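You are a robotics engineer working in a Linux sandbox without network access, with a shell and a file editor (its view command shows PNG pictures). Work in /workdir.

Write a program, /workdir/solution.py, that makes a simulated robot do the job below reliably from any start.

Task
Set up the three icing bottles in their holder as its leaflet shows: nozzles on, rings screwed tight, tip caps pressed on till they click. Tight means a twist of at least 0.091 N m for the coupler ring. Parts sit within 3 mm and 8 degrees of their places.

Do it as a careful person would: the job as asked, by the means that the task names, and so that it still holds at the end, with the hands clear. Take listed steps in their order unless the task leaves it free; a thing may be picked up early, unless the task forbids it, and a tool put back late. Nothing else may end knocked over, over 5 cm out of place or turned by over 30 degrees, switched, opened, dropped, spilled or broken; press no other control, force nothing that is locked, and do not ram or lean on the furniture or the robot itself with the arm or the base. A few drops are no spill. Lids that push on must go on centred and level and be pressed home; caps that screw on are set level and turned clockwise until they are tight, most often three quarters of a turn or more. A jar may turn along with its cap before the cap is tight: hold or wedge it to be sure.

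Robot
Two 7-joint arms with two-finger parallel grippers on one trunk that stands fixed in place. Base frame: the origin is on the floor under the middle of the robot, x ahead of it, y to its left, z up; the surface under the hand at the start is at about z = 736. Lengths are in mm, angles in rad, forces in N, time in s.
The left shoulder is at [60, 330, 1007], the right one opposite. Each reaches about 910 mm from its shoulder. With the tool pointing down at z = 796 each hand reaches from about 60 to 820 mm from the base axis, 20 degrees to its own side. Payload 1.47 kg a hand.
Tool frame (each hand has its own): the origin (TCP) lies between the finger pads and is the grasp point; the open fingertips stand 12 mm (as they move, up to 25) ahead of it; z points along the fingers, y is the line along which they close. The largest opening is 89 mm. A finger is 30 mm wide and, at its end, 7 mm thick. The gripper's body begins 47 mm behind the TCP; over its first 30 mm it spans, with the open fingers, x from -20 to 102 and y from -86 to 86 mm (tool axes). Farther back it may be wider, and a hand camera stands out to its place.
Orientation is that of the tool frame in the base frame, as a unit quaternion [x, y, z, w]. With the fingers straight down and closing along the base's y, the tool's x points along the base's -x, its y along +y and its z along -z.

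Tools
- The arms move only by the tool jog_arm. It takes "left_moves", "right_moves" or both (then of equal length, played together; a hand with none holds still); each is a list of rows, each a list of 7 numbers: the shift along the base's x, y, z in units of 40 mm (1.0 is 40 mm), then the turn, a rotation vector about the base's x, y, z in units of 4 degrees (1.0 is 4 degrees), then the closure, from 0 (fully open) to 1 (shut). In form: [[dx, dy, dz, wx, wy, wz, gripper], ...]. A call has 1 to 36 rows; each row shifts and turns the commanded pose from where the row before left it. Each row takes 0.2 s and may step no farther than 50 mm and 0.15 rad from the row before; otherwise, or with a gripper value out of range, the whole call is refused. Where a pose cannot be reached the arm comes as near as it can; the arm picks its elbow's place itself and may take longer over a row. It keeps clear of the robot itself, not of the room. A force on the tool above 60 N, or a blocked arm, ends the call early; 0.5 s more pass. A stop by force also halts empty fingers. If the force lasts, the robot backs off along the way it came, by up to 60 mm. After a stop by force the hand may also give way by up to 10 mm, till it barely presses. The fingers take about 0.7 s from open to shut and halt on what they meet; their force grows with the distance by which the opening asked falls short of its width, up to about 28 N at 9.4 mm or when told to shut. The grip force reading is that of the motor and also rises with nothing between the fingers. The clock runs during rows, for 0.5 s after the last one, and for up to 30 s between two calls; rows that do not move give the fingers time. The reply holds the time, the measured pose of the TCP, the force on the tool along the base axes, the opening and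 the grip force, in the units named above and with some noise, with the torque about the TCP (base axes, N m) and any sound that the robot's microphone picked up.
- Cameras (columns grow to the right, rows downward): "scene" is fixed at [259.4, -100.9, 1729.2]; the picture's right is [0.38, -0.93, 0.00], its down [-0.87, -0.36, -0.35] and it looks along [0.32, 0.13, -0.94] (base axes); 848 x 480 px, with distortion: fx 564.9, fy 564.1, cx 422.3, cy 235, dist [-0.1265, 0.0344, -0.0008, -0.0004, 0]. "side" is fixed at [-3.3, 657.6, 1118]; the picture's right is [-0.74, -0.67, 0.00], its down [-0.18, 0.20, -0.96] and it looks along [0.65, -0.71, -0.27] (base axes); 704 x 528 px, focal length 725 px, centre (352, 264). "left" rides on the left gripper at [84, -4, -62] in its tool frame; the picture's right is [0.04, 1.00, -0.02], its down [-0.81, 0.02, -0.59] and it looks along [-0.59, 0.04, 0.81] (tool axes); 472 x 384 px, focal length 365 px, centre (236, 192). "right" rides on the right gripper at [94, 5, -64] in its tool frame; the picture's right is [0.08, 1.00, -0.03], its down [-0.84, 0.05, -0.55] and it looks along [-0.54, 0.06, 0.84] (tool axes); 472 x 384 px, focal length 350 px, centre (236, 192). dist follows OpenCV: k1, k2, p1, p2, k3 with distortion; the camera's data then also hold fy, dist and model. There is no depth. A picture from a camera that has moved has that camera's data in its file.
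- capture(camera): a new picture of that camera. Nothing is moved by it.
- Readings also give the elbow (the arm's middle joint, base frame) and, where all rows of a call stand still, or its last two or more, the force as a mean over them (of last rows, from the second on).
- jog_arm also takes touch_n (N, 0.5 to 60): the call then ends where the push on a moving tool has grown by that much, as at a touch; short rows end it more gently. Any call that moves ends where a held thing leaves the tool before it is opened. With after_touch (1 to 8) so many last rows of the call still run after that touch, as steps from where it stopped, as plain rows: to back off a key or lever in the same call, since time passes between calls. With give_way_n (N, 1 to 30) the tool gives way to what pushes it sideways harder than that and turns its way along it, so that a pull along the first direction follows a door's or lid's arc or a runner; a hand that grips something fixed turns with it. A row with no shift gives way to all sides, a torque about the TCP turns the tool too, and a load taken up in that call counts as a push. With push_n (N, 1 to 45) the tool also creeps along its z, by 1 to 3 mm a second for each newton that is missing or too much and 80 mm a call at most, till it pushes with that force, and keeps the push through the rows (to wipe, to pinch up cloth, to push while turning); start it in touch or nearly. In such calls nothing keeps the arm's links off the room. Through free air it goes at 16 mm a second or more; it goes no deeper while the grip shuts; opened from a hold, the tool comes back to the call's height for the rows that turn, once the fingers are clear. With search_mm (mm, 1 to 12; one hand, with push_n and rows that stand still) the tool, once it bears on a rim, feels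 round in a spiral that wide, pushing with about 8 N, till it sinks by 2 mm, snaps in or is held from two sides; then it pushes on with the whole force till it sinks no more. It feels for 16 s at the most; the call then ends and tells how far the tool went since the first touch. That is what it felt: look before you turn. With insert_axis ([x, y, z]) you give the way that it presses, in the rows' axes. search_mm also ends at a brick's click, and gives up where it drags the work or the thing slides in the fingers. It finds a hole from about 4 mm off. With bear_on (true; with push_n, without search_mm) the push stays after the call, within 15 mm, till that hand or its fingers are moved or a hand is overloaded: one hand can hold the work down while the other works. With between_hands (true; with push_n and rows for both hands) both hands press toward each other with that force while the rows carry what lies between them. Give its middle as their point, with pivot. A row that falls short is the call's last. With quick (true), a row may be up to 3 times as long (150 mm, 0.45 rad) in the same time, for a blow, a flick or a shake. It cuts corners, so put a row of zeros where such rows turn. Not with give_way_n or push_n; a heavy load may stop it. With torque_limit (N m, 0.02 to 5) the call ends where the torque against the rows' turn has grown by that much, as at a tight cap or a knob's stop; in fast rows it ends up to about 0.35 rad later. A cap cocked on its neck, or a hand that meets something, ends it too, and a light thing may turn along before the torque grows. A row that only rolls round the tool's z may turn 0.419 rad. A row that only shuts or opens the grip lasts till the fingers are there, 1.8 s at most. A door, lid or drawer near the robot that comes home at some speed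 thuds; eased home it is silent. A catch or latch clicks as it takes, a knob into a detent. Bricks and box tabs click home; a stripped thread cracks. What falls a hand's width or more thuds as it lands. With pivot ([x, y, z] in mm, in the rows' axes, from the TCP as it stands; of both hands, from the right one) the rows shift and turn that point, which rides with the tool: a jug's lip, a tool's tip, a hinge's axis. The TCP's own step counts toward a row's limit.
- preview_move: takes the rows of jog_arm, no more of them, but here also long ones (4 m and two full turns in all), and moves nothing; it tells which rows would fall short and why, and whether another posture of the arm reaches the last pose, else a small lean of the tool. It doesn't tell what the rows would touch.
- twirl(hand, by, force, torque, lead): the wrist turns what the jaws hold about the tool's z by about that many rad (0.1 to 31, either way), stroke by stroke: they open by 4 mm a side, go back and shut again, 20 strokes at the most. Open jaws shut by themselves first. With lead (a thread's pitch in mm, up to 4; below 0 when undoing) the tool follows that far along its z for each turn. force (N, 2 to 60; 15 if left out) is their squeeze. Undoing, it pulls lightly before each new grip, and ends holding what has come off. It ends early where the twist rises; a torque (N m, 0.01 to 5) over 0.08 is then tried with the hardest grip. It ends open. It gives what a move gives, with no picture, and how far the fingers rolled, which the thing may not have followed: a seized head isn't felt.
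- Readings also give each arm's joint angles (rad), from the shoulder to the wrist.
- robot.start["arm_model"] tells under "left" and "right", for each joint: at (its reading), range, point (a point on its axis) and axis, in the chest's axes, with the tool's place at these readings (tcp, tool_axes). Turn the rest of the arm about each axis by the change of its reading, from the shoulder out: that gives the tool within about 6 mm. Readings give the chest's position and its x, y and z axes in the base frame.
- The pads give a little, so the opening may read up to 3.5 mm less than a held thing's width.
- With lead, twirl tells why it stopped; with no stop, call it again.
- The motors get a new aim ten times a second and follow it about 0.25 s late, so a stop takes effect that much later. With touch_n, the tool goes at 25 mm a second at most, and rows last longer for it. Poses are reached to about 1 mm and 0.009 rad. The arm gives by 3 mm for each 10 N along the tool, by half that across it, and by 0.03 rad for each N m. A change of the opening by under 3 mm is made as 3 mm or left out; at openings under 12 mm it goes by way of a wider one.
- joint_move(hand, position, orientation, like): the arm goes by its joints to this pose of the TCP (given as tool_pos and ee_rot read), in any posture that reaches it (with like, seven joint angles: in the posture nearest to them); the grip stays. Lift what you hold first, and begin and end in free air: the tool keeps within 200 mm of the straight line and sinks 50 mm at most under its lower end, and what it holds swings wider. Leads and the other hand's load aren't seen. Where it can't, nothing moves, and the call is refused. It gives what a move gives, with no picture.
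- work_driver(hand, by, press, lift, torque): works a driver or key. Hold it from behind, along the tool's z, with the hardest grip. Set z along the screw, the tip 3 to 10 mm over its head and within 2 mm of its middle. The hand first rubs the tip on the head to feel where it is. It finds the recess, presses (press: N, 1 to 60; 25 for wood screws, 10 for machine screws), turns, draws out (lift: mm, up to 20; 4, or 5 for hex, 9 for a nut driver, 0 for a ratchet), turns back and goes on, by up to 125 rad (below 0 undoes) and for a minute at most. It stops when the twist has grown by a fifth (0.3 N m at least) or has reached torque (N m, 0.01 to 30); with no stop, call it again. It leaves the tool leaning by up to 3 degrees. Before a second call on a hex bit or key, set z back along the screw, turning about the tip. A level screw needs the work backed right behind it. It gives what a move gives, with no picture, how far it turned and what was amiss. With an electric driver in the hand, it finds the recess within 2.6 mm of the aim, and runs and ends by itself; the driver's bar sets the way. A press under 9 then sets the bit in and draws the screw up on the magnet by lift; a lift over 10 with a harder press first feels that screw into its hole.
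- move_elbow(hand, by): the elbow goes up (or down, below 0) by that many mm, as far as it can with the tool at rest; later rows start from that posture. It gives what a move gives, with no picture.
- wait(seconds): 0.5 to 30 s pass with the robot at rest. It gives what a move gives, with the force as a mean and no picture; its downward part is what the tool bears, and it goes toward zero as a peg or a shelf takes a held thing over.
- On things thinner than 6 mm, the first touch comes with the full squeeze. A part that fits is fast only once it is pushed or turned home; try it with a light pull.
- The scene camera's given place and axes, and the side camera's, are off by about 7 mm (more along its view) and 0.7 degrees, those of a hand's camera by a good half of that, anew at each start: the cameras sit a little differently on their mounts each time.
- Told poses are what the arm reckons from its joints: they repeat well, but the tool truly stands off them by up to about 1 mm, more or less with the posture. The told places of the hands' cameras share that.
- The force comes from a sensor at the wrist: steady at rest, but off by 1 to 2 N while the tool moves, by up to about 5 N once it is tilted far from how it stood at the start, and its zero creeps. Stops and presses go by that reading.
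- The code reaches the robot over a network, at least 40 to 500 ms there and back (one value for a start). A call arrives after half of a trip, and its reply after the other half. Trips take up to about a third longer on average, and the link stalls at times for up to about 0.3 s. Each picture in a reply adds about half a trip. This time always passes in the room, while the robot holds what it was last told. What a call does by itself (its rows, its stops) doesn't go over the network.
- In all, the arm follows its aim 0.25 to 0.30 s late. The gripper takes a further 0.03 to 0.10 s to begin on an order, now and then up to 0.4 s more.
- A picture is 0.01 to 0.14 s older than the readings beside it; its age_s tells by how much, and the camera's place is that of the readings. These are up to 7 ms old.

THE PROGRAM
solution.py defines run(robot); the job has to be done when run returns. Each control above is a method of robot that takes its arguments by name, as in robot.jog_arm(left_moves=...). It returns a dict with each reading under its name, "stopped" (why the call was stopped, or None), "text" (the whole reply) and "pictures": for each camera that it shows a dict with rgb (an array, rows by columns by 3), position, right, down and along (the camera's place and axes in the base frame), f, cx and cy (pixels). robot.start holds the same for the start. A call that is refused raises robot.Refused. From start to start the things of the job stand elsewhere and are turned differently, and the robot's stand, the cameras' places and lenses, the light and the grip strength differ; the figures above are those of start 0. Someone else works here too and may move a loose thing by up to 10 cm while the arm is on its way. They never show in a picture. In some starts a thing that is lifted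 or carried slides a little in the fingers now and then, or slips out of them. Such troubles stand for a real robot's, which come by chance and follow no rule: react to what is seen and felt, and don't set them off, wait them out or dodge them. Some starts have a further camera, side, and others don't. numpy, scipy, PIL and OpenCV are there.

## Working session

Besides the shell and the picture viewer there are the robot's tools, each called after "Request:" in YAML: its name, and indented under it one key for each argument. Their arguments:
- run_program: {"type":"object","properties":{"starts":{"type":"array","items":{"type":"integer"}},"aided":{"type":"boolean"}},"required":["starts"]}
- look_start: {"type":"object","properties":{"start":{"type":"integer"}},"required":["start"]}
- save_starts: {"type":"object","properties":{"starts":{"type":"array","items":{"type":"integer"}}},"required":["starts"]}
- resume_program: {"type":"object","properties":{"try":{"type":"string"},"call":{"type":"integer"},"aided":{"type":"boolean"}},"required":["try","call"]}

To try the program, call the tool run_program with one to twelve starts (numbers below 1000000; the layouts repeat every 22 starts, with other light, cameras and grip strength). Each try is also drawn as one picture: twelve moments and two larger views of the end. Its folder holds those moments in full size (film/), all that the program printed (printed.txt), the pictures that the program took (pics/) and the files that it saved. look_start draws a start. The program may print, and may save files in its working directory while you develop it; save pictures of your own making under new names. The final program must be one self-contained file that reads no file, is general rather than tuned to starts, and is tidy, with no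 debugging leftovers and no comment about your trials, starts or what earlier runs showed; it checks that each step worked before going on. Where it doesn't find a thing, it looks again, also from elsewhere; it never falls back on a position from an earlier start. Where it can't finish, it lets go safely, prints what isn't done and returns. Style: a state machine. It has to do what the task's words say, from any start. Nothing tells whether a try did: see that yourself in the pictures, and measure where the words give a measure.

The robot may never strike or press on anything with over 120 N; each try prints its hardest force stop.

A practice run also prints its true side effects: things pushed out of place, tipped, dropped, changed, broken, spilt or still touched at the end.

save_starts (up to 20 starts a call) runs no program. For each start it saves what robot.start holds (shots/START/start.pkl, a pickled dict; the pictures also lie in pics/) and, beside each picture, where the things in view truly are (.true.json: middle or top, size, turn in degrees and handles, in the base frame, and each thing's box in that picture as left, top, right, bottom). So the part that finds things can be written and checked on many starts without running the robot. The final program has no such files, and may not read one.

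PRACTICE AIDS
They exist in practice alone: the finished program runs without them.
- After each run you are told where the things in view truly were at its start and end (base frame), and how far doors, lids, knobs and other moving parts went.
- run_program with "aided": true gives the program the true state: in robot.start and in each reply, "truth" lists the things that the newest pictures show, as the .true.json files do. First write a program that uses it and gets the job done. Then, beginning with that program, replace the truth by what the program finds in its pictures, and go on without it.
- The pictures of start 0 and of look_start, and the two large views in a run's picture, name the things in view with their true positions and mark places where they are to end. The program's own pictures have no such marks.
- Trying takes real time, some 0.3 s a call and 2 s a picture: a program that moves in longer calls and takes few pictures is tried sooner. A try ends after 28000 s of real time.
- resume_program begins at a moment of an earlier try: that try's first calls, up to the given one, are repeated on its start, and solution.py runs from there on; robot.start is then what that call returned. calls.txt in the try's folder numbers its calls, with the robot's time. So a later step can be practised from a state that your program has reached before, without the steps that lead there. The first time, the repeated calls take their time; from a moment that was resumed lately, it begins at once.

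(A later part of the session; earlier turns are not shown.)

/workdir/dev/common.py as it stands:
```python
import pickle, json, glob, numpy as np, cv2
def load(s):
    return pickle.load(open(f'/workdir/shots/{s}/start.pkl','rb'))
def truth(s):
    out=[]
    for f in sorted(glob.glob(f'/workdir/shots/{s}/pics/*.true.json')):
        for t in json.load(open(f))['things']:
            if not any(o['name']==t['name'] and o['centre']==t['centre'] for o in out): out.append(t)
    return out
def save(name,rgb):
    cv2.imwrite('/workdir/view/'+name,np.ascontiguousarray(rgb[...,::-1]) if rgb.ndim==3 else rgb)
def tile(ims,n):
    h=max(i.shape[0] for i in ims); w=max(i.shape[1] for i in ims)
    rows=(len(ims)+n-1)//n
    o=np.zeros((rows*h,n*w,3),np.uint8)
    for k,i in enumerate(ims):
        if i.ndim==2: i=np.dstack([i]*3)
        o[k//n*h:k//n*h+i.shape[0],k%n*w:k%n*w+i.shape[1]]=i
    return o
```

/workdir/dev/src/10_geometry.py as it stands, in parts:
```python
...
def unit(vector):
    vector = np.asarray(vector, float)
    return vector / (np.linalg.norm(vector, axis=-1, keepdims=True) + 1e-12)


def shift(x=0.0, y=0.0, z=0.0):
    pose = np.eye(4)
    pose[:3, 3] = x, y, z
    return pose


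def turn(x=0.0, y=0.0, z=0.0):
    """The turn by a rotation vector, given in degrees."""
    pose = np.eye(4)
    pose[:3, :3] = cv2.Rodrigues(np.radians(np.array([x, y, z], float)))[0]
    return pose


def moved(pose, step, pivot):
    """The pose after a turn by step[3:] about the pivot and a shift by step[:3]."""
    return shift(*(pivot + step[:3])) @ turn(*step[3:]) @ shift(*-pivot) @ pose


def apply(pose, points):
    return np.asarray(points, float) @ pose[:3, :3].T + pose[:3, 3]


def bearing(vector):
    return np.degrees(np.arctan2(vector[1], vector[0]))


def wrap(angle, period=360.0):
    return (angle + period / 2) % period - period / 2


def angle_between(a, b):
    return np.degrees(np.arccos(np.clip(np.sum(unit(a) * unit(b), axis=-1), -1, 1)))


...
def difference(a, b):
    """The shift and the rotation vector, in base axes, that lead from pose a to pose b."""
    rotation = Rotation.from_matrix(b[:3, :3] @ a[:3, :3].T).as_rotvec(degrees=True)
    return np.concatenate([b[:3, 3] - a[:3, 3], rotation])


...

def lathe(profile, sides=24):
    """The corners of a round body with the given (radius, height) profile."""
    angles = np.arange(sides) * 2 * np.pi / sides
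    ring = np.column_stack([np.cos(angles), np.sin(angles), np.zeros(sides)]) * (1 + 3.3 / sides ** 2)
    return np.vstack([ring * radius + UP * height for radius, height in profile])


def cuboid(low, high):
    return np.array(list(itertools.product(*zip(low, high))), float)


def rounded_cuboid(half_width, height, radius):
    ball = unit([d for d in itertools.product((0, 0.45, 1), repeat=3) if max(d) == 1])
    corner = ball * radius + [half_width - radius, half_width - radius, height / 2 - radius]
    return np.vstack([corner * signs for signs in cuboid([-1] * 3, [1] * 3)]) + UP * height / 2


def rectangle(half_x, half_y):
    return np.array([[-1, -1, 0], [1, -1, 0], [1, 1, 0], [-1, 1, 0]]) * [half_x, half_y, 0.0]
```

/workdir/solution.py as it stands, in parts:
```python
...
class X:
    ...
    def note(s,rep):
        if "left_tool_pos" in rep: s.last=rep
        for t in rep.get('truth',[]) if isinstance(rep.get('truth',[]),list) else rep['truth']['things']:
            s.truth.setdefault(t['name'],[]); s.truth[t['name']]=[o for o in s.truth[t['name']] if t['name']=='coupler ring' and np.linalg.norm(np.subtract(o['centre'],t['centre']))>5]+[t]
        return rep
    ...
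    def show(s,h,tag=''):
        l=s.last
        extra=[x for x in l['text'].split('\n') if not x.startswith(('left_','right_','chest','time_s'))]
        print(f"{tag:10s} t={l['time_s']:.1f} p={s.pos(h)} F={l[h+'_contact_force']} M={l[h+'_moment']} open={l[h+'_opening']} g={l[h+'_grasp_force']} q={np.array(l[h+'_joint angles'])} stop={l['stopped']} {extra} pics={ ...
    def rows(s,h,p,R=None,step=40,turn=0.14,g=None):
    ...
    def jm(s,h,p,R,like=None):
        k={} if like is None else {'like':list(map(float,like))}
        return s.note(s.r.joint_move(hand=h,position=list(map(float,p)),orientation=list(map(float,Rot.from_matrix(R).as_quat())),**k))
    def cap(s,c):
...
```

```bash
cd /workdir/dev && cat > src/00_header.py <<'EOF'
"""Sets up three icing bottles in their holder, as the leaflet shows."""

import itertools
from dataclasses import dataclass, field, replace
from functools import cached_property

import cv2
import numpy as np
from numpy.linalg import inv, norm
from scipy.spatial import ConvexHull
from scipy.spatial.transform import Rotation

EOF
sed -i 's/np\.linalg\.norm/norm/g' src/10_geometry.py src/50_chain.py
cat > src/20_solids.py <<'EOF'
# ---------------------------------------------------------------------------------------------
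# Shapes
# ---------------------------------------------------------------------------------------------

class Solid:
    """A union of convex pieces, with the lines that a camera can see of it.

    Marks and hollows are closed lines on its faces, counterclockwise as seen from outside.
    A hollow is darker than its rim.
    """

    def __init__(self, pieces, marks=(), hollows=(), spacing=1.0):
        hulls = [ConvexHull(piece) for piece in pieces]
        self.corners = np.vstack(pieces)
        self.middle = (self.corners.min(0) + self.corners.max(0)) / 2
        self.radius = norm(self.corners - self.middle, axis=1).max()
        self.planes = [np.unique(hull.equations.round(5), axis=0) for hull in hulls]
        self.skins = [self.skin(piece, planes, 2.5 * spacing) for piece, planes in zip(pieces, self.planes)]
        groups = [self.hull_lines(hull) for hull in hulls] + [self.loop_lines(loop) for loop in marks]
        plain = sum(map(len, groups))
        lines = np.vstack(groups + [self.loop_lines(loop) for loop in hollows])
        ends = np.cumsum(norm(lines[:, 1] - lines[:, 0], axis=1))
        stations = np.arange(spacing / 2, ends[-1], spacing)
        index = np.searchsorted(ends, stations)
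        self.tangents = unit(lines[index, 1] - lines[index, 0])
        self.points = lines[index, 1] - self.tangents * (ends[index] - stations)[:, None]
        self.sides = lines[index, 2:]
        bend = angle_between(self.sides[:, 0], self.sides[:, 1])
        self.sharp = (bend > 50) | (bend < 0.1)
        self.hollow = index >= plain

    @staticmethod
    def hull_lines(hull):
        """For each edge: its two ends and the normals of its two faces."""
        face, side = np.nonzero(hull.neighbors > np.arange(len(hull.neighbors))[:, None])
        ends = [hull.points[hull.simplices[face, (side + k) % 3]] for k in (1, 2)]
        normals = [hull.equations[f, :3] for f in (face, hull.neighbors[face, side])]
        return np.stack(ends + normals, axis=1)[angle_between(*normals) > 0.5]

    @staticmethod
    def loop_lines(loop):
        normal = np.broadcast_to(unit(np.cross(loop[1] - loop[0], loop[2] - loop[1])), loop.shape)
        return np.stack([loop, np.roll(loop, -1, axis=0), normal, normal], axis=1)

    @staticmethod
    def skin(corners, planes, spacing):
        """Points spread over the surface of a convex piece."""
        points = lattice(corners.min(0), corners.max(0), spacing)
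        heights = points @ planes[:, :3].T + planes[:, 3]
        height = heights.max(1)
        points -= planes[heights.argmax(1), :3] * height[:, None]
        return points[(height < 0.3 * spacing) & (height > -0.6 * spacing)]

    def hides(self, points, eye):
        hidden = np.zeros(len(points), bool)
        for planes in self.planes:
            rate = (eye - points) @ planes[:, :3].T + 1e-9
            crossing = -(points @ planes[:, :3].T + planes[:, 3] + 0.15) / rate
            hidden |= np.where(rate < 0, crossing, 0).max(1, initial=0) < np.where(rate > 0, crossing, 1).min(1, initial=1)
        return hidden

    def outline(self, eye):
        """The numbers of the line points that show as edges."""
        facing = np.einsum("nsk,nk->ns", self.sides, eye - self.points) > 0
        index = np.flatnonzero((facing[:, 0] != facing[:, 1]) | (self.sharp & facing.any(1)))
        return index[~self.hides(self.points[index], eye)] if len(self.planes) > 1 else index


@dataclass(eq=False)
class Thing:
    solid: Solid
    pose: np.ndarray
    size: np.ndarray = field(default_factory=lambda: np.ones(3))

    @property
    def frame(self):
        return self.pose * np.append(self.size, 1)

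    @property
    def foot(self):
        return self.pose[:3, 3]

    @property
    def axis(self):
        return self.pose[:3, 2]

    @property
    def middle(self):
        return apply(self.frame, self.solid.middle)

    @property
    def corners(self):
        return apply(self.frame, self.solid.corners)

    @property
    def surface(self):
        return apply(self.frame, np.vstack(self.solid.skins + [self.solid.corners]))

    def at(self, pose):
        return replace(self, pose=pose)

    def hides(self, points, eye):
        local = inv(self.frame)
        points, eye = apply(local, points), apply(local, eye)
        hidden = norm(np.cross(self.solid.middle - eye, unit(points - eye)), axis=1) < self.solid.radius
        if hidden.any():
            hidden[hidden] = self.solid.hides(points[hidden], eye)
        return hidden


SOCKETS = np.array([[k * 83.7, 7.33, 8.2] for k in (-1, 0, 1)])
DOTS = np.array([[k * 83.7, -29.4, 34.8] for k in (-1, 0, 1)])
HOLDER = Solid([cuboid([-127.5, -43.75, 0], [127.5, 43.75, 34.8])],
               marks=[lathe([(9.17, 0)]) + dot for dot in DOTS],
               hollows=[rectangle(22.4, 22.4) + [x, y, 34.8] for x, y, _ in SOCKETS], spacing=2.5)
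BOARD_HEIGHT = 8.0
BOARD = Solid([cuboid([-100, -100, 0], [100, 100, BOARD_HEIGHT])], spacing=2.5)
SHEET = turn(x=63) @ shift(y=148.5)
LEAFLET = Solid([np.vstack([apply(SHEET, rectangle(210, 148.5)), [[-210, 193, 0], [210, 193, 0]]])], spacing=6)

BOTTLE = Solid([rounded_cuboid(21.3, 71.4, 5.9), lathe([(18.6, 70.5), (17.4, 75.8), (11.9, 81.9)]),
                lathe([(10.95, 81.5), (10.95, 94.7)]), lathe([(6.8, 94.4), (5.5, 104)])], spacing=1.6)
NOZZLE_TIPS = {"gold": [(4.9, 27), (3.0, 32.7)], "silver": [(4.4, 26), (1.25, 32.7)], "black": [(4.0, 27), (1.5, 32.7)]}
NOZZLES = {colour: Solid([lathe([(8.8, 0.8), (8.8, 8), (8.1, 14), (6.7, 20)] + tip), lathe([(11.07, 0), (11.07, 1.1)])],
                         hollows=[lathe([(7.7, 0)])[::-1]]) for colour, tip in NOZZLE_TIPS.items()}
RING = Solid([lathe([(15.45, 0), (15.45, 14.06), (14.7, 15.3)])],
             hollows=[lathe([(9.34, 15.3)]), lathe([(12.3, 0)])[::-1]])
CAP = Solid([lathe([(10.23, 0), (10.23, 13.5), (8.36, 18.1)])], hollows=[lathe([(8.0, 0)])[::-1]])

FINGER = Solid([cuboid([-15, 0, -38], [15, 7.16, 0]), cuboid([-15, 1, -38], [15, 11.45, -17])])
FINGER_SHADE = Solid([np.vstack([cuboid([-16, -1, -60], [16, 8.5, 1]), cuboid([-17, -1, -60], [17, 26, -30])])], spacing=9)


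def fingertip(opening):
    """How far the fingertips stand ahead of the TCP."""
    return np.sqrt(55 ** 2 - (opening / 2 - 9.1) ** 2) - 30.6


def fingers(solid, tool, opening):
    return [Thing(solid, tool @ turn(z=side) @ shift(0, opening / 2, fingertip(opening))) for side in (0, 180)]


EOF
python3 - <<'EOF'
import re
p='/workdir/dev/src/10_geometry.py'
s=open(p).read()
s=s.replace('''def lathe(profile''','''def lattice(low, high, spacing):
    """Points that fill a box, its faces included."""
    ranges = [np.linspace(a, b, int(np.ceil((b - a) / spacing)) + 1) for a, b in zip(low, high)]
    return np.stack(np.meshgrid(*ranges, indexing="ij"), axis=-1).reshape(-1, len(ranges))


def lathe(profile''')
open(p,'w').write(s)
EOF
cat > src/30_views.py <<'EOF'
# ---------------------------------------------------------------------------------------------
# Pictures, and matching shapes to them
# ---------------------------------------------------------------------------------------------

DIRECTIONS = 12
BORDER = 160


@dataclass(eq=False)
class Camera:
    """What has been learnt of a camera: how it sits off its told place, and how it shows the table."""
    mount: np.ndarray = field(default_factory=lambda: np.eye(4))
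    table: np.ndarray = None


class View:
    """One picture, with the place that it was taken from."""

    def __init__(self, camera, picture, tool=None, opening=None):
        self.camera, self.tool, self.opening = camera, tool, opening
        self.focal = picture["f"]
        self.centre = np.array([picture["cx"], picture["cy"]]) - 0.5
        self.told = shift(*picture["position"])
        axes = np.column_stack([picture[name] for name in ("right", "down", "along")])
        self.told[:3, :3] = Rotation.from_matrix(axes).as_matrix()
        rgb = np.asarray(picture["rgb"], np.float32)
        if picture.get("dist") is not None:
            lens, ideal = (np.array([[self.focal, 0, self.centre[0]], [0, fy, self.centre[1]], [0, 0, 1]])
                           for fy in (picture["fy"], self.focal))
            maps = cv2.initUndistortRectifyMap(lens, np.array(picture["dist"]), None, ideal, rgb.shape[1::-1], cv2.CV_32F)
            rgb = cv2.remap(rgb, *maps, cv2.INTER_CUBIC, borderMode=cv2.BORDER_REPLICATE)
        self.image = cv2.GaussianBlur(rgb, (0, 0), 0.7)
        self.fingers = [] if tool is None else fingers(FINGER_SHADE, tool, opening)

    @property
    def pose(self):
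        return self.told @ self.camera.mount

    @property
    def eye(self):
        return self.pose[:3, 3]

    def project(self, points):
        local = apply(inv(self.pose), points)
        return local[..., :2] / np.maximum(local[..., 2:], 1) * self.focal + self.centre

    def onto(self, pixels, height):
        """The points at this height that the pixels show."""
        rays = np.insert((np.asarray(pixels, float) - self.centre) / self.focal, 2, 1, axis=-1) @ self.pose[:3, :3].T
        return self.eye + rays * (height - self.eye[2]) / np.minimum(rays[..., 2:], -1e-3)

    def shows(self, points, blockers=(), margin=3):
        pixels = self.project(points)
        shown = ((pixels > margin) & (pixels < np.array(self.image.shape[1::-1]) - 1 - margin)).all(1)
        for blocker in blockers:
            shown[shown] = ~blocker.hides(points[shown], self.eye)
        return shown

    def colours(self, points):
        return sample(self.image, self.project(points))

    @cached_property
    def slopes(self):
        return np.dstack([cv2.Sobel(self.image, -1, *order, scale=1 / 8) for order in ((1, 0), (0, 1))])

    @cached_property
    def contrast(self):
        """For each pixel, the strength of the colour step and the direction across it."""
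        steps = ((self.slopes[..., :3] + 1j * self.slopes[..., 3:]) ** 2).sum(2)
        return np.sqrt(np.abs(steps)), np.angle(steps) / 2

    @cached_property
    def grain(self):
        return float(np.median(self.contrast[0]))

    def certainty(self, strength):
        """How surely a colour step of this strength is an edge, from 0 to 1."""
        return np.clip((strength - 2 * self.grain - 1) / (2 * self.grain + 6), 0, 1)

    @cached_property
    def edges(self):
        """For each direction, a map of how near an edge of that direction is. The maps have a border."""
        strength, angle = self.contrast
        pixels = np.dstack(np.indices(strength.shape)[::-1])
        across = np.dstack([np.cos(angle), np.sin(angle)])
        crest = (strength >= sample(strength, pixels + across)) & (strength >= sample(strength, pixels - across))
        thin = self.certainty(strength) * crest
        maps = []
        for k in range(DIRECTIONS):
            near = (thin * np.clip(6 * np.cos(angle - k * np.pi / DIRECTIONS) ** 2 - 4.6, 0, 1)).astype(np.float32)
            for fading, shape in ((0.9, cv2.MORPH_CROSS), (0.6, cv2.MORPH_RECT), (0.4, cv2.MORPH_CROSS)):
                near = np.maximum(near, fading * cv2.dilate(near, cv2.getStructuringElement(shape, (3, 3))))
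            maps.append(np.pad(near, BORDER))
        return np.array(maps)

    def lines(self, thing, blockers=None):
        """A thing's edge points, how their pixels move across the edge when they move, and which are hollows."""
        solid, frame, pose = thing.solid, thing.frame, self.pose
        index = solid.outline(apply(inv(frame), self.eye))
        if blockers is not None:
            index = index[self.shows(apply(frame, solid.points[index]), blockers)]
        points = apply(frame, solid.points[index])
        across = np.cross(self.eye - points, solid.tangents[index] @ frame[:3, :3].T)
        depth = (points - self.eye) @ pose[:3, 2]
        rates = across * (self.focal / (depth * norm(across @ pose[:3, :2], axis=1) + 1e-9))[:, None]
        return points, rates, solid.hollow[index]

    def measure(self, thing, reach, blockers):
        """The visible edge points and their rates, how many pixels off an edge lies, and how sure that edge is."""
        points, rates, hollow = self.lines(thing, blockers)
        if not len(points):
            return points, rates, np.zeros(0), np.zeros(0)
        across = unit(rates @ self.pose[:3, :2])[:, None]
        offsets = np.arange(-np.ceil(reach) - 1, np.ceil(reach) + 1.5)
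        slopes = sample(self.slopes, self.project(points)[:, None] + across * offsets[:, None])
        step = slopes[..., :3] * across[..., :1] + slopes[..., 3:] * across[..., 1:]
        strength = norm(step, axis=2)
        sure = self.certainty(strength) * np.clip(6 * (strength / (norm(slopes, axis=2) + 1e-6)) ** 2 - 4.2, 0, 1)
        sure[hollow] *= step[hollow].sum(2) < 0
        before, here, after = strength[:, :-2], strength[:, 1:-1], strength[:, 2:]
        sure = sure[:, 1:-1] * ((here > before) & (here >= after))
        off = offsets[1:-1] + np.clip((after - before) / np.maximum(4 * here - 2 * (before + after), 1e-6), -0.5, 0.5)
        best = np.arange(len(points)), (sure * np.sqrt(here) * np.exp(-(off / reach) ** 2)).argmax(1)
        return points, rates, off[best], sure[best]


def sample(image, pixels):
    """The picture's values at fractional pixels."""
    pixels = np.asarray(pixels, np.float32)
    values = cv2.remap(image, pixels.reshape(len(pixels), -1, 2), None, cv2.INTER_LINEAR, borderMode=cv2.BORDER_REPLICATE)
    return values.reshape(pixels.shape[:-1] + image.shape[2:])


def scan(thing, views, shifts, samples=70):
    """How well the pictures' edges agree with the thing, for each of many small shifts."""
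    total, count = np.zeros(len(shifts)), 0
    for view in views:
        points, rates, _ = view.lines(thing, view.fingers)
        if len(points) < 20:
            continue
        some = np.linspace(0, len(points) - 1, samples).astype(int)
        direction = np.round(bearing((rates[some] @ view.pose[:3, :2]).T) / 180 * DIRECTIONS).astype(int) % DIRECTIONS
        _, rows, columns = view.edges.shape
        index = np.round(view.project(points[some]) + BORDER).astype(int) @ [1, columns] + direction * rows * columns
        moves = np.round(view.project(thing.middle + shifts) - view.project(thing.middle))
        moves = np.clip(moves, -BORDER, BORDER).astype(int) @ [1, columns]
        total += view.edges.ravel()[moves[:, None] + index].mean(1)
        count += 1
    return total / len(views)


def freedom(place=(0, 0, 0), angle=(0, 0, 0), axes=np.eye(3), growth=(), mount=(0, 0)):
    """The ways in which a fit may change a thing's pose and size and the camera's mount, each by its likely amount."""
    ways = np.zeros((12 + len(growth), 15))
    ways[:3, :3], ways[3:6, 3:6] = (axes * place).T, (axes * angle).T
    ways[6:12, 9:] = np.diag(np.repeat(mount, 3))
    ways[12:, 6:9] = np.reshape(growth, (-1, 3))
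    return ways[ways.any(1)]


def fit(thing, views, ways, reaches=(4, 3, 2, 1.5), blockers=()):
    """The thing, changed in the given ways until its lines lie on the pictures' edges."""
    amounts = np.zeros(len(ways))
    calibrating = ways[:, 9:].any()
    for reach in reaches:
        rows, errors, weights = [], [], []
        for view in views:
            bodies = [(thing, view.fingers + list(blockers))]
            if calibrating and view.fingers:
                bodies += [(finger, []) for finger in fingers(FINGER, view.tool, view.opening)]
            for body, others in bodies:
                points, rates, off, sure = view.measure(body, reach, others)
                axes, camera = body.pose[:3, :3], view.pose[:3, :3]
                own = np.hstack([rates, np.radians(np.cross(points - body.middle, rates)),
                                 (rates @ axes) * ((points - body.foot) @ axes)])
                mount = np.hstack([rates @ camera, np.radians(np.cross(points - view.eye, rates)) @ camera])
                rows.append(np.hstack([own * (body is thing), -mount]) @ ways.T)
                errors.append(off)
                weights.append(sure)
        rows, errors, weights = np.vstack(rows), np.concatenate(errors), np.concatenate(weights)
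        change = np.zeros(len(ways))
        for spread in reach * np.array([1, 0.5, 0.3, 0.3]):
            trusted = rows.T * weights / (1 + ((errors - rows @ change) / spread) ** 2) ** 2 / reach ** 2
            change = np.linalg.solve(trusted @ rows + np.eye(len(ways)), trusted @ errors - amounts)
        amounts += change
        step = change @ ways
        thing = replace(thing, pose=moved(thing.pose, step[:6], thing.middle), size=thing.size * (1 + step[6:9]))
        if calibrating:
            views[0].camera.mount = views[0].camera.mount @ shift(*step[9:12]) @ turn(*step[12:])
    return thing


def support(thing, views, blockers=()):
    """The share of the thing's visible lines that lie on edges in the pictures."""
    found = []
    for view in views:
        _, rates, off, sure = view.measure(thing, 2, view.fingers + list(blockers))
        found.append(sure * np.exp(-0.5 * off ** 2 / (0.7 ** 2 + (0.25 * norm(rates, axis=1)) ** 2)))
    found = np.concatenate(found)
    return found.sum() / max(len(found), 40 * len(views))


EOF
cat > build.py <<'EOF'
import glob,sys
src=''.join(open(f).read() for f in sorted(glob.glob('/workdir/dev/src/*.py'))).rstrip()+'\n'
open('/workdir/dev/sol.py','w').write(src)
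if len(sys.argv)>1:
    extra=open('/workdir/dev/debug.py').read() if sys.argv[1]=='debug' else ''
    open('/workdir/solution.py','w').write(src+extra)
EOF
cat >> common.py <<'EOF'
np.set_printoptions(precision=2, suppress=True, linewidth=200)
STARTS=(2,4,6,8,9,10,11,15,18,19,21,26)
def shots(s):
    import sol
    from scipy.spatial.transform import Rotation
    S=pickle.load(open(f'/workdir/runs/008_start{s}/shots.pkl' if isinstance(s,int) else f'/workdir/runs/{s}/shots.pkl','rb'))
    cams={c:sol.Camera() for c in('scene','left','right','side')}; V=[]; T=[]
    for c,r,l in S:
        for t in r.get('truth',[]):
            if not any(o['name']==t['name'] and np.abs(np.subtract(o['centre'],t['centre'])).max()<4 for o in T): T.append(t)
        if c=='start': V.append(None); continue
        if c in('scene','side'): V.append(sol.View(cams[c],r['pictures'][c])); continue
        tool=sol.shift(*l[c+'_tool_pos']); tool[:3,:3]=Rotation.from_quat(l[c+'_ee_rot']).as_matrix()
        V.append(sol.View(cams[c],r['pictures'][c],tool,l[c+'_opening']))
    return V,T
def draw(v,things,k=2,crop=None,label=None):
    im=cv2.resize(np.clip(v.image,0,255).astype(np.uint8),None,fx=k,fy=k,interpolation=cv2.INTER_CUBIC)
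    for t in things:
        P,_,_=v.lines(t,[] if t.solid is __import__('sol').FINGER else v.fingers)
        for q in v.project(P): cv2.circle(im,tuple(np.round((q+.5)*k-.5).astype(int)),0 if k<3 else 1,(255,255,0),-1)
    if crop is not None:
        c,r=crop; q=np.round(v.project(np.array(c,float))*k).astype(int); r=int(r*k); im=cv2.getRectSubPix(im,(2*r,2*r),(float(q[0])-.5,float(q[1])-.5))
    if label: cv2.putText(im,label,(2,12),0,.45,(255,255,255),1)
    return im
EOF
cat > t_holder.py <<'EOF'
from common import *; from sol import *; import time
for s in STARTS:
    V,T=shots(s); H=[t for t in T if t['name']=='bottle holder'][0]
    out=[]
    for vs in (V[2:5],V[7:10]):
        t0=time.time()
        h=Thing(HOLDER,shift(*H['centre'][:2],H['foot_top_z'][0])@turn(z=H['yaw']),np.ones(3)*H['size'][0]/255)
        g=fit(h,vs,freedom((20,20,20),(0,0,5),growth=[[.05]*3],mount=(5,.5)),(20,14,9,6,4,3,2,1.5,1.5))
        m=vs[0].camera.mount
        print(s,g.foot-h.foot,round(wrap(bearing(g.pose[:3,0])-H['yaw']),2),round(g.size[0]*255-H['size'][0],2),difference(np.eye(4),m),'sup %.2f'%support(g,vs),'grain %.2f'%vs[0].grain,'%.2fs'%(time.time()-t0))
EOF
python3 build.py && python3 t_holder.py
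```

```text
2 [-0.59 -0.87 -0.67] -0.13 -1.26 [-1.57 -3.61  2.   -0.    0.54  0.19] sup 0.84 grain 1.27 0.13s
2 [-1.11  0.03  1.01] 0.05 -2.15 [-0.66  4.77  5.04  0.03  0.15  0.3 ] sup 0.81 grain 1.20 0.15s
4 [ 0.19  1.1  -0.11] -0.28 -1.33 [ 3.24  4.52  1.41 -0.08 -0.14  0.14] sup 0.86 grain 1.26 0.13s
4 [ 0.08 -0.07  0.83] -0.55 -2.15 [ 0.83  2.72 -2.85  0.34 -0.14  0.26] sup 0.89 grain 1.57 0.14s
6 [ 0.25 -0.   -0.48] 0.07 -1.48 [ 0.15 -2.76  0.96  0.55 -0.12  0.14] sup 0.80 grain 2.28 0.14s
6 [ 0.28 -0.31  0.5 ] -0.06 -1.59 [ 1.06  0.03 -8.79 -0.31  0.21  0.42] sup 0.87 grain 1.85 0.12s
8 [-0.4  -0.11  0.6 ] -0.35 -2.26 [ 1.22  2.81  5.24  0.41 -0.23 -0.17] sup 0.90 grain 1.32 0.14s
8 [-0.01  0.15 -0.73] -0.11 -1.61 [ 0.82 -1.31  2.58  0.23  0.03  0.04] sup 0.86 grain 2.08 0.14s
9 [ 0.14 -0.63  1.21] -0.32 -1.91 [ 2.29  0.98  7.38 -0.2  -0.2  -0.14] sup 0.91 grain 1.57 0.13s
9 [ 0.05 -0.13  0.53] -0.25 -1.56 [-2.67  1.7  -4.73 -0.04 -0.   -0.23] sup 0.89 grain 1.24 0.14s
10 [ 0.36 -0.35  0.75] 0.43 -1.18 [-0.43  4.26 -3.51 -0.06 -0.18 -0.62] sup 0.82 grain 1.01 0.14s
10 [0.18 0.39 1.2 ] 0.01 -7.26 [-1.96  4.    0.55  0.99  1.04  0.5 ] sup 0.64 grain 1.71 0.15s
11 [-0.6  -0.28  0.25] -0.26 -1.01 [ 0.79  1.3   1.36 -0.06  0.    0.14] sup 0.89 grain 2.06 0.13s
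11 [-0.51  0.25  0.43] -0.66 -1.45 [-2.25  1.7  -1.57  0.03 -0.03  0.04] sup 0.83 grain 1.28 0.13s
15 [ 0.3  -0.   -0.82] 0.18 -1.84 [ 2.94 -1.14 -3.68  0.1  -0.02 -0.04] sup 0.76 grain 1.58 0.13s
15 [-0.72 -0.97 -1.01] 0.59 1.91 [-2.04  1.35  0.54  0.17  0.21 -0.85] sup 0.86 grain 1.07 0.14s
18 [-0.18 -0.42 -1.17] 0.29 -0.73 [ 3.53  2.35  2.84 -0.23  0.15 -0.3 ] sup 0.82 grain 2.21 0.13s
18 [-0.34 -0.55 -1.36] 0.7 -1.18 [ 0.04  2.38  4.3  -0.06 -0.05 -0.22] sup 0.92 grain 1.67 0.13s
19 [ 0.35 -0.88 -1.13] 0.26 -0.17 [-3.11  0.07  4.43  0.67 -0.09  0.17] sup 0.87 grain 1.50 0.13s
19 [ 0.83 -1.9  -0.16] 0.47 -0.79 [ 1.66 -1.89  1.93 -0.11  0.06  0.07] sup 0.70 grain 1.89 0.13s
21 [-0.43 -0.5  -1.1 ] 0.42 -2.17 [ 1.45  1.87 -6.73  0.66 -0.14  0.07] sup 0.85 grain 2.19 0.14s
21 [-0.26 -0.47 -0.28] 0.51 1.42 [-0.8   1.2   5.77 -0.32 -0.22 -0.21] sup 0.79 grain 1.31 0.13s
26 [ 0.22 -0.07 -0.11] -0.33 -1.26 [ 2.67  1.44 -0.34 -0.34 -0.25  0.39] sup 0.83 grain 1.10 0.13s
26 [ 0.22 -0.04 -0.52] -0.22 -1.74 [-0.18  2.12 -5.32  0.13 -0.2   0.03] sup 0.91 grain 1.15 0.14s
```

```bash
cd /workdir/dev && cat > t2.py <<'EOF'
from common import *; from sol import *; import time
def drawres(v,things,k=2):
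    im=cv2.resize(np.clip(255*(v.image/255)**.7,0,255).astype(np.uint8),None,fx=k,fy=k,interpolation=cv2.INTER_CUBIC)
    for t in things:
        P,r,off,sure=v.measure(t,3,[] if t.solid is FINGER else v.fingers)
        n=unit(r@v.pose[:3,:2])
        for q,n_,o,s in zip(v.project(P),n,off,sure):
            a=tuple(np.round((q+.5)*k-.5).astype(int)); b=tuple(np.round((q+.5+n_*o*6)*k-.5).astype(int))
            if s>.3: cv2.line(im,a,b,(255,0,0),1)
            cv2.circle(im,a,1,(255,255,0) if s>.3 else (0,0,255),-1)
    return im
if __name__=='__main__':
  ims=[]
  for s in (10,15):
    V,T=shots(s); H=[t for t in T if t['name']=='bottle holder'][0]
    vs=V[7:10]
    h=Thing(HOLDER,shift(*H['centre'][:2],H['foot_top_z'][0])@turn(z=H['yaw']),np.ones(3)*H['size'][0]/255)
    g=fit(h,vs,freedom((20,20,20),(0,0,5),growth=[[.05]*3],mount=(5,.5)),(20,14,9,6,4,3,2,1.5,1.5))
    ims+=[drawres(v,[g]+fingers(FINGER,v.tool,v.opening)) for v in vs[:2]]
  save('a.png',tile(ims,2))
EOF
python3 t2.py
```

```text
(no output)
```

View /workdir/view/a.png

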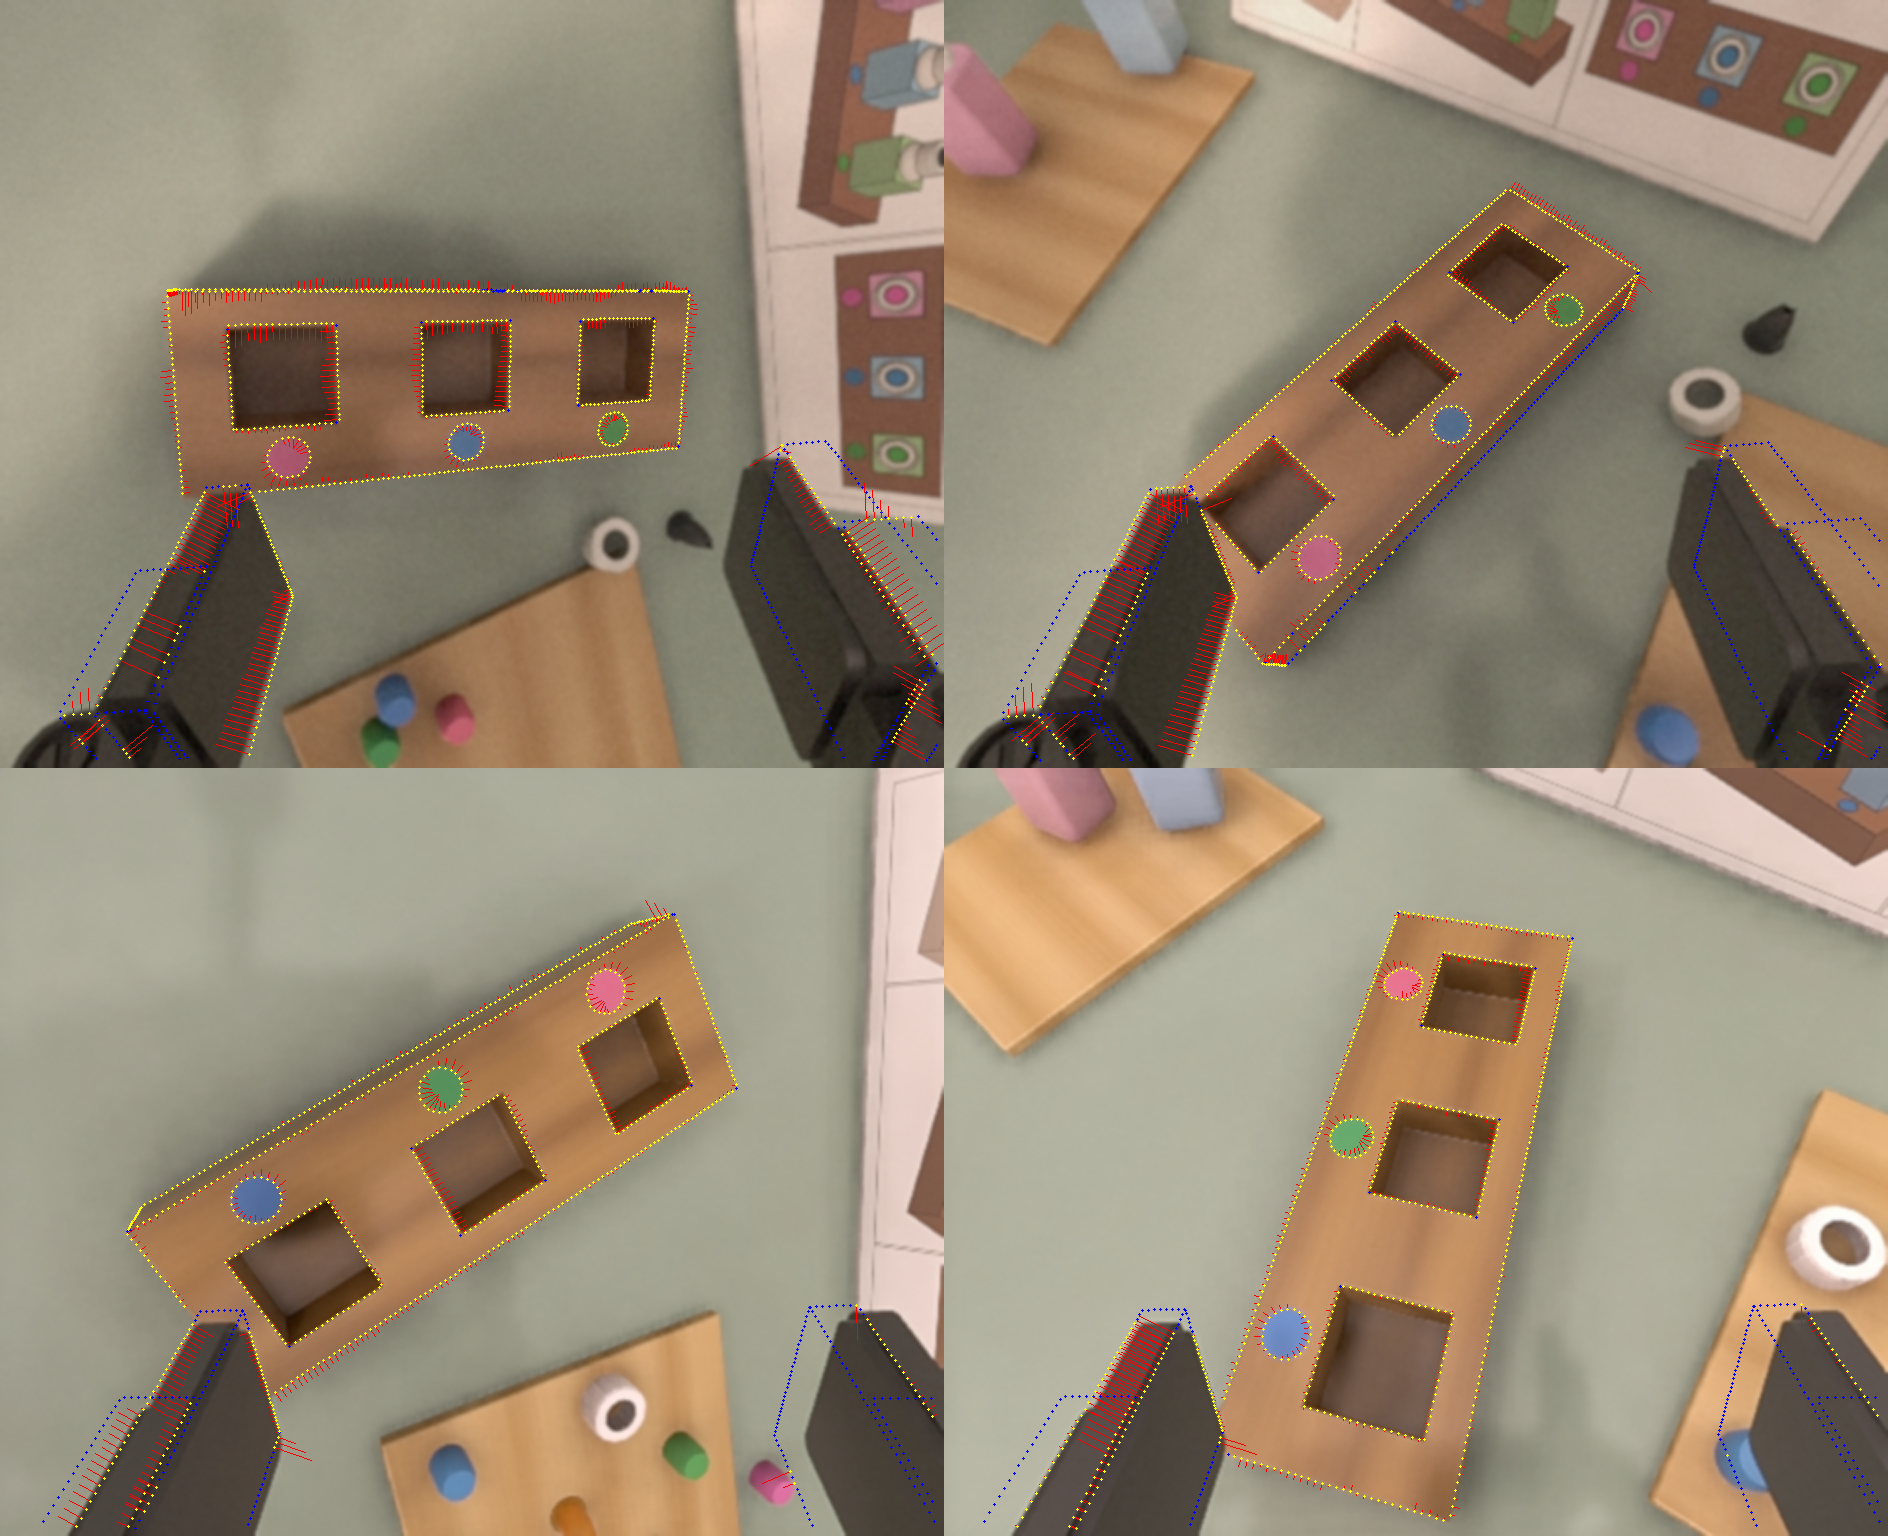

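```bash
cd /workdir/dev && cat > ed.py <<'EOF'
import glob
def sub(prefix,*pairs):
    p=glob.glob(f'/workdir/dev/src/{prefix}*.py')[0] if prefix[0].isdigit() else prefix
    s=open(p).read()
    for a,b in zip(pairs[::2],pairs[1::2]):
        assert s.count(a)==1,(s.count(a),a)
        s=s.replace(a,b)
    open(p,'w').write(s)
EOF
python3 - <<'EOF'
from ed import sub
sub('20','''    A hollow is darker than its rim.
''','''    A hollow is darker than its rim. A dark solid shows only its outline.
''','hollows=(), spacing=1.0):','hollows=(), spacing=1.0, dark=False):',
'''        self.sharp = (bend > 50) | (bend < 0.1)
        self.hollow = index >= plain
''','''        self.sharp = (bend > (180 if dark else 50)) | (bend < 0.1)
        self.darkening = np.where((index >= plain)[:, None], np.cross(self.sides[:, 0], self.tangents),
                                  -self.sides.sum(1) * dark)
''','FINGER = Solid([cuboid([-15, 0, -38], [15, 7.16, 0]), cuboid([-15, 1, -38], [15, 11.45, -17])])','FINGER = Solid([cuboid([-15, 0, -24], [15, 7.16, 0])], dark=True)')
sub('30','and which are hollows."""','and their darker side."""','return points, rates, solid.hollow[index]','return points, rates, np.sign((rates @ frame[:3, :3] * solid.darkening[index]).sum(1))',
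'points, rates, hollow = self','points, rates, darker = self','sure[hollow] *= step[hollow].sum(2) < 0','sure *= step.sum(2) * darker[:, None] <= 0')
EOF
cat > t_holder.py <<'EOF'
from common import *; from sol import *; import time, sol
R=[];F=[]
for s in STARTS:
    V,T=shots(s); H=[t for t in T if t['name']=='bottle holder'][0]
    for vs in (V[2:5],V[7:10]):
        h=Thing(HOLDER,shift(*H['centre'][:2],H['foot_top_z'][0])@turn(z=H['yaw']),np.ones(3)*H['size'][0]/255)
        fr=freedom((20,20,20),(0,0,5),growth=[[.05]*3],mount=(5,.5))
        keep=sol.fingers; sol.fingers=lambda *a:[]
        g0=fit(h,vs,fr,(20,14,9,6,4,3,2,1.5,1.5)); m0=vs[0].camera.mount; sol.fingers=keep
        vs[0].camera.mount=np.eye(4)
        g=fit(h,vs,fr,(30,20,14,9,6,4,3,2,1.5,1.5)); m=vs[0].camera.mount
        fs=[]
        for v in vs:
            for f in fingers(FINGER,v.tool,v.opening):
                P,r,off,sure=v.measure(f,2,[]); _,_,d=v.lines(f,[]); L=apply(inv(f.pose),P)
                fs+=list((off*d)[sure>.5]); F+=[(*l,o) for l,o in zip(L[sure>.5],(off*d/norm(r,axis=1))[sure>.5])]
        R.append(np.r_[g.foot-h.foot,g.size[0]*255-H['size'][0],difference(m,m0),g0.foot-g.foot])
        print(s,R[-1],'sup %.2f'%support(g,vs),'finger %.2f %.2f'%(np.mean(fs),np.std(fs)))
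print(np.mean(R,0),np.std(R,0))
F=np.array(F)
import collections
D=collections.defaultdict(list)
for x,y,z,o in F: D[(abs(round(x)) if abs(abs(x)-15)<.01 else 'x',round(y) if y<.01 or y>7.15 else 'y',int(z//8) if z<-.01 else 0)].append(o)
for k,v in D.items(): print(k,len(v),'%.2f %.2f'%(np.mean(v),np.std(v)))
EOF
python3 build.py && python3 t_holder.py
```

```text
2 [-0.6  -0.87 -0.66 -1.27  0.71 -0.56 -2.54 -0.1  -0.14 -0.17  0.05 -0.06 -0.39] sup 0.84 finger -0.13 0.69
2 [-1.07  0.02  0.93 -2.07  1.41 -0.08 -3.57 -0.03 -0.27  0.1   0.07 -0.11 -0.46] sup 0.81 finger 0.05 0.76
4 [ 0.19  1.1  -0.1  -1.34 -0.18 -0.35 -1.44 -0.07  0.06 -0.21 -0.03 -0.05 -0.2 ] sup 0.86 finger 0.22 0.69
4 [ 0.21  0.05  0.61 -1.53  0.   -0.33  2.36 -0.06 -0.   -0.04  0.02  0.02  0.27] sup 0.91 finger -0.10 0.71
6 [ 0.33 -0.03 -0.66 -1.06 -0.53  0.47 -0.75  0.09  0.1  -0.23 -0.04  0.04 -0.07] sup 0.80 finger 0.03 0.63
6 [ 0.27 -0.31  0.52 -1.61 -0.08  0.42  7.15  0.08  0.01  0.04 -0.04 -0.01  0.87] sup 0.87 finger -0.02 0.61
8 [-0.33 -0.2   0.29 -1.86  0.06  0.43 -4.87  0.07 -0.01  0.03 -0.02  0.02 -0.59] sup 0.91 finger 0.06 1.00
8 [-0.01  0.15 -0.73 -1.62 -0.37 -0.23 -2.75 -0.04  0.07 -0.02  0.04  0.02 -0.37] sup 0.86 finger -0.04 0.99
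9 [ 0.14 -0.63  1.22 -1.91  0.28 -0.05 -6.97 -0.02 -0.03 -0.1  -0.02 -0.06 -0.97] sup 0.91 finger -0.15 0.81
9 [ 0.06 -0.11  0.52 -1.54 -0.33  0.65  5.23  0.14  0.08  0.07  0.04 -0.01  0.65] sup 0.89 finger -0.03 0.84
10 [ 0.37 -0.35  0.75 -1.18 -0.33 -0.23  1.71 -0.03  0.07 -0.08  0.04 -0.01  0.13] sup 0.82 finger 0.04 0.75
10 [ 0.15  0.15  0.08 -1.26  0.05 -0.35  5.42 -0.06 -0.02  0.03  0.02  0.02  0.61] sup 0.69 finger 0.11 0.69
11 [-0.6  -0.28  0.25 -1.01  0.36  0.1  -1.33  0.02 -0.06 -0.12 -0.04 -0.05 -0.11] sup 0.89 finger -0.30 0.86
11 [-0.46  0.34  0.23 -1.01  0.35  0.02  1.68  0.01 -0.07  0.11  0.02  0.    0.16] sup 0.84 finger 0.19 0.58
15 [ 0.3   0.   -0.82 -1.88 -0.8  -0.75  3.   -0.14  0.14  0.06  0.05 -0.01  0.2 ] sup 0.76 finger -0.20 0.71
15 [-0.86 -0.48 -0.22 -2.76  1.61  0.11 -3.91 -0.01 -0.28 -0.29  0.04 -0.28 -0.5 ] sup 0.86 finger 0.23 0.79
18 [-0.18 -0.42 -1.16 -0.73  0.54  0.07 -2.07  0.   -0.09 -0.11 -0.08 -0.05 -0.27] sup 0.82 finger 0.04 0.91
18 [-0.25 -0.48 -1.49 -0.63  0.13 -0.08 -3.16 -0.02 -0.02 -0.17  0.01 -0.03 -0.39] sup 0.94 finger -0.01 0.75
19 [ 0.35 -0.88 -1.13 -0.17  0.46 -1.05 -4.28 -0.21 -0.09  0.04 -0.02 -0.09 -0.5 ] sup 0.87 finger -0.05 0.79
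19 [ 0.82 -1.91 -0.12 -0.83  0.01  0.35 -2.88  0.    0.02 -0.25 -0.18 -0.27  0.31] sup 0.70 finger -0.08 0.70
21 [-0.23 -0.62 -1.34 -1.22  0.23 -0.57  6.49 -0.11 -0.05 -0.04  0.02  0.    0.82] sup 0.88 finger 0.01 0.56
21 [-0.6  -0.08  0.08 -2.35  0.28  0.02 -9.33 -0.02 -0.08  0.11  0.02 -0.02 -1.22] sup 0.85 finger 0.07 0.97
26 [ 0.2  -0.07 -0.1  -1.34  0.06  0.12  0.35  0.02  0.02 -0.3  -0.07 -0.08  0.07] sup 0.83 finger -0.10 0.98
26 [ 0.28  0.06 -0.71 -0.34  0.31 -0.23  6.17 -0.04 -0.06  0.03  0.01  0.03  0.74] sup 0.92 finger 0.00 0.57
[-0.06 -0.24 -0.16 -1.35  0.18 -0.09 -0.43 -0.02 -0.03 -0.06 -0.   -0.04 -0.05] [0.45 0.54 0.73 0.6  0.53 0.4  4.33 0.07 0.1  0.13 0.05 0.08 0.54]
(15, 0, -1) 979 0.11 0.22
('x', 0, 0) 3867 -0.05 0.20
(15, 7, -2) 977 -0.04 0.18
(15, 7, -1) 1044 -0.03 0.20
(15, 'y', 0) 800 0.28 0.20
(15, 0, -2) 703 0.03 0.19
(15, 0, -3) 427 0.03 0.19
(15, 7, -3) 167 -0.27 0.25
```

```bash
cd /workdir/dev && cat > t3.py <<'EOF'
from common import *; from sol import *; import collections
import matplotlib
EOF
python3 t3.py; cat > t3.py <<'EOF'
from common import *; from sol import *; import collections
def tint(rgb):
    l=np.log(np.maximum(rgb,0)+8); return np.stack([l.mean(-1),l[...,0]-l[...,1],l[...,2]-l[...,1]],-1)
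SOL={'bottle':BOTTLE,'ring':RING,'cap':CAP,'nozzle':NOZZLES['gold']}
D=collections.defaultdict(list); ims=[]
for s in STARTS:
    V,T=shots(s); H=[t for t in T if t['name']=='bottle holder'][0]; z=H['foot_top_z'][0]; sc=(H['size'][0]-1.3)/255
    h=Thing(HOLDER,shift(*H['centre'][:2],z)@turn(z=H['yaw']),np.ones(3)*sc)
    ring=lathe([(150,0),(190,0),(230,0)],60)+h.foot
    for vs in (V[2:5],V[7:10]):
        g=fit(h,vs,freedom((20,20,20),(0,0,5),growth=[[.05]*3],mount=(5,.5)),(30,20,14,9,6,4,3,2,1.5,1.5))
        C=np.vstack([tint(v.image[:280:4,::4]).reshape(-1,3) for v in vs]); vs[0].camera.table=np.median(C[C[:,1]<np.median(C[:,1])],0)
        D['table abs'].append(vs[0].camera.table)
        d=sorted([np.mean([tint(v.colours(apply(g.frame,DOTS[k:k+1])))[0] for v in vs],0)-vs[0].camera.table for k in range(3)],key=lambda c:c[1]*2+0)
        D['dot pink'].append(d[2]); d=sorted(d[:2],key=lambda c:c[2]); D['dot green'].append(d[0]); D['dot blue'].append(d[1])
    for t in T:
        k=t['name'].split()[-1]
        if k=='board':
            P=apply(shift(*t['centre'])@turn(z=t['yaw']),lattice([-60,-60,4],[60,60,4],10)); v=V[1]
            G=lattice([350,-600,z],[850,600,z],10); D['board scene'].append(np.median(tint(v.colours(P)),0)-np.median(tint(v.colours(G)),0))
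        if k in SOL and t['tilt']<3:
            th=Thing(SOL[k],shift(*t['centre'][:2],t['foot_top_z'][0])@turn(z=t['yaw']),np.ones(3)*sc)
            for v in V[2:]:
                P=apply(th.frame,th.solid.skins[0]); 
                if v.shows(P,v.fingers).mean()<.95: continue
                P=P[v.shows(P,[th])]; D[t['name']].append(np.median(tint(v.colours(P*.85+P.mean(0)*.15)),0)-v.camera.table)
    v=V[1]; G=lattice([200,-800,z],[1100,800,z],4).reshape(226,401,3)[::-1,::-1]; C=tint(v.colours(G)); C-=np.median(C[60:190,50:350],(0,1))
    C=cv2.GaussianBlur(C,(0,0),.7)
    ims.append(np.clip(np.dstack([C[...,1]*500,-C[...,1]*500,abs(C[...,2])*500]),0,255).astype(np.uint8))
for k,v in sorted(D.items()): v=np.array(v); print(f'{k:20s}',len(v),np.median(v,0),np.percentile(v,2,0),np.percentile(v,98,0))
save('a.png',tile(ims,4))
EOF
python3 t3.py
```

```text
blue icing bottle    22 [-0.08  0.01  0.14] [-0.33 -0.11  0.07] [0.36 0.08 0.23]
blue tip cap         43 [-0.56 -0.2   0.45] [-0.82 -0.39  0.37] [-0.28 -0.09  0.56]
board scene          24 [-0.05  0.3  -0.25] [-0.21  0.24 -0.43] [ 0.1   0.37 -0.14]
coupler ring         132 [-0.02  0.15  0.02] [-0.27  0.07 -0.03] [0.36 0.21 0.11]
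dot blue             24 [-0.32 -0.32  0.49] [-0.42 -0.38  0.39] [-0.   -0.17  0.6 ]
dot green            24 [-0.47 -0.54 -0.45] [-0.59 -0.7  -0.59] [-0.2  -0.38 -0.27]
dot pink             24 [-0.09  0.82  0.43] [-0.3   0.68  0.27] [0.09 0.97 0.57]
green icing bottle   20 [-0.19 -0.05 -0.22] [-0.45 -0.12 -0.3 ] [ 0.15  0.05 -0.1 ]
green tip cap        47 [-0.71 -0.44 -0.53] [-0.92 -0.68 -0.67] [-0.37 -0.28 -0.31]
leaf nozzle          62 [-1.13  0.16 -0.04] [-1.36  0.01 -0.14] [-0.8   0.34  0.03]
pink icing bottle    25 [-0.12  0.42  0.14] [-0.39  0.34 -0.02] [0.29 0.59 0.29]
pink tip cap         55 [-0.45  0.81  0.3 ] [-0.67  0.63  0.15] [-0.14  0.94  0.59]
star nozzle          40 [-0.71  0.45 -0.74] [-0.96  0.2  -1.32] [-0.44  0.65 -0.38]
table abs            24 [ 4.98 -0.06 -0.12] [ 4.65 -0.17 -0.25] [ 5.18  0.02 -0.04]
writing nozzle       46 [-0.36  0.25 -0.12] [-0.55  0.04 -0.25] [-0.17  0.37  0.  ]Traceback (most recent call last):
  File "/workdir/dev/t3.py", line 2, in <module>
    import matplotlib
ModuleNotFoundError: No module named 'matplotlib'
```

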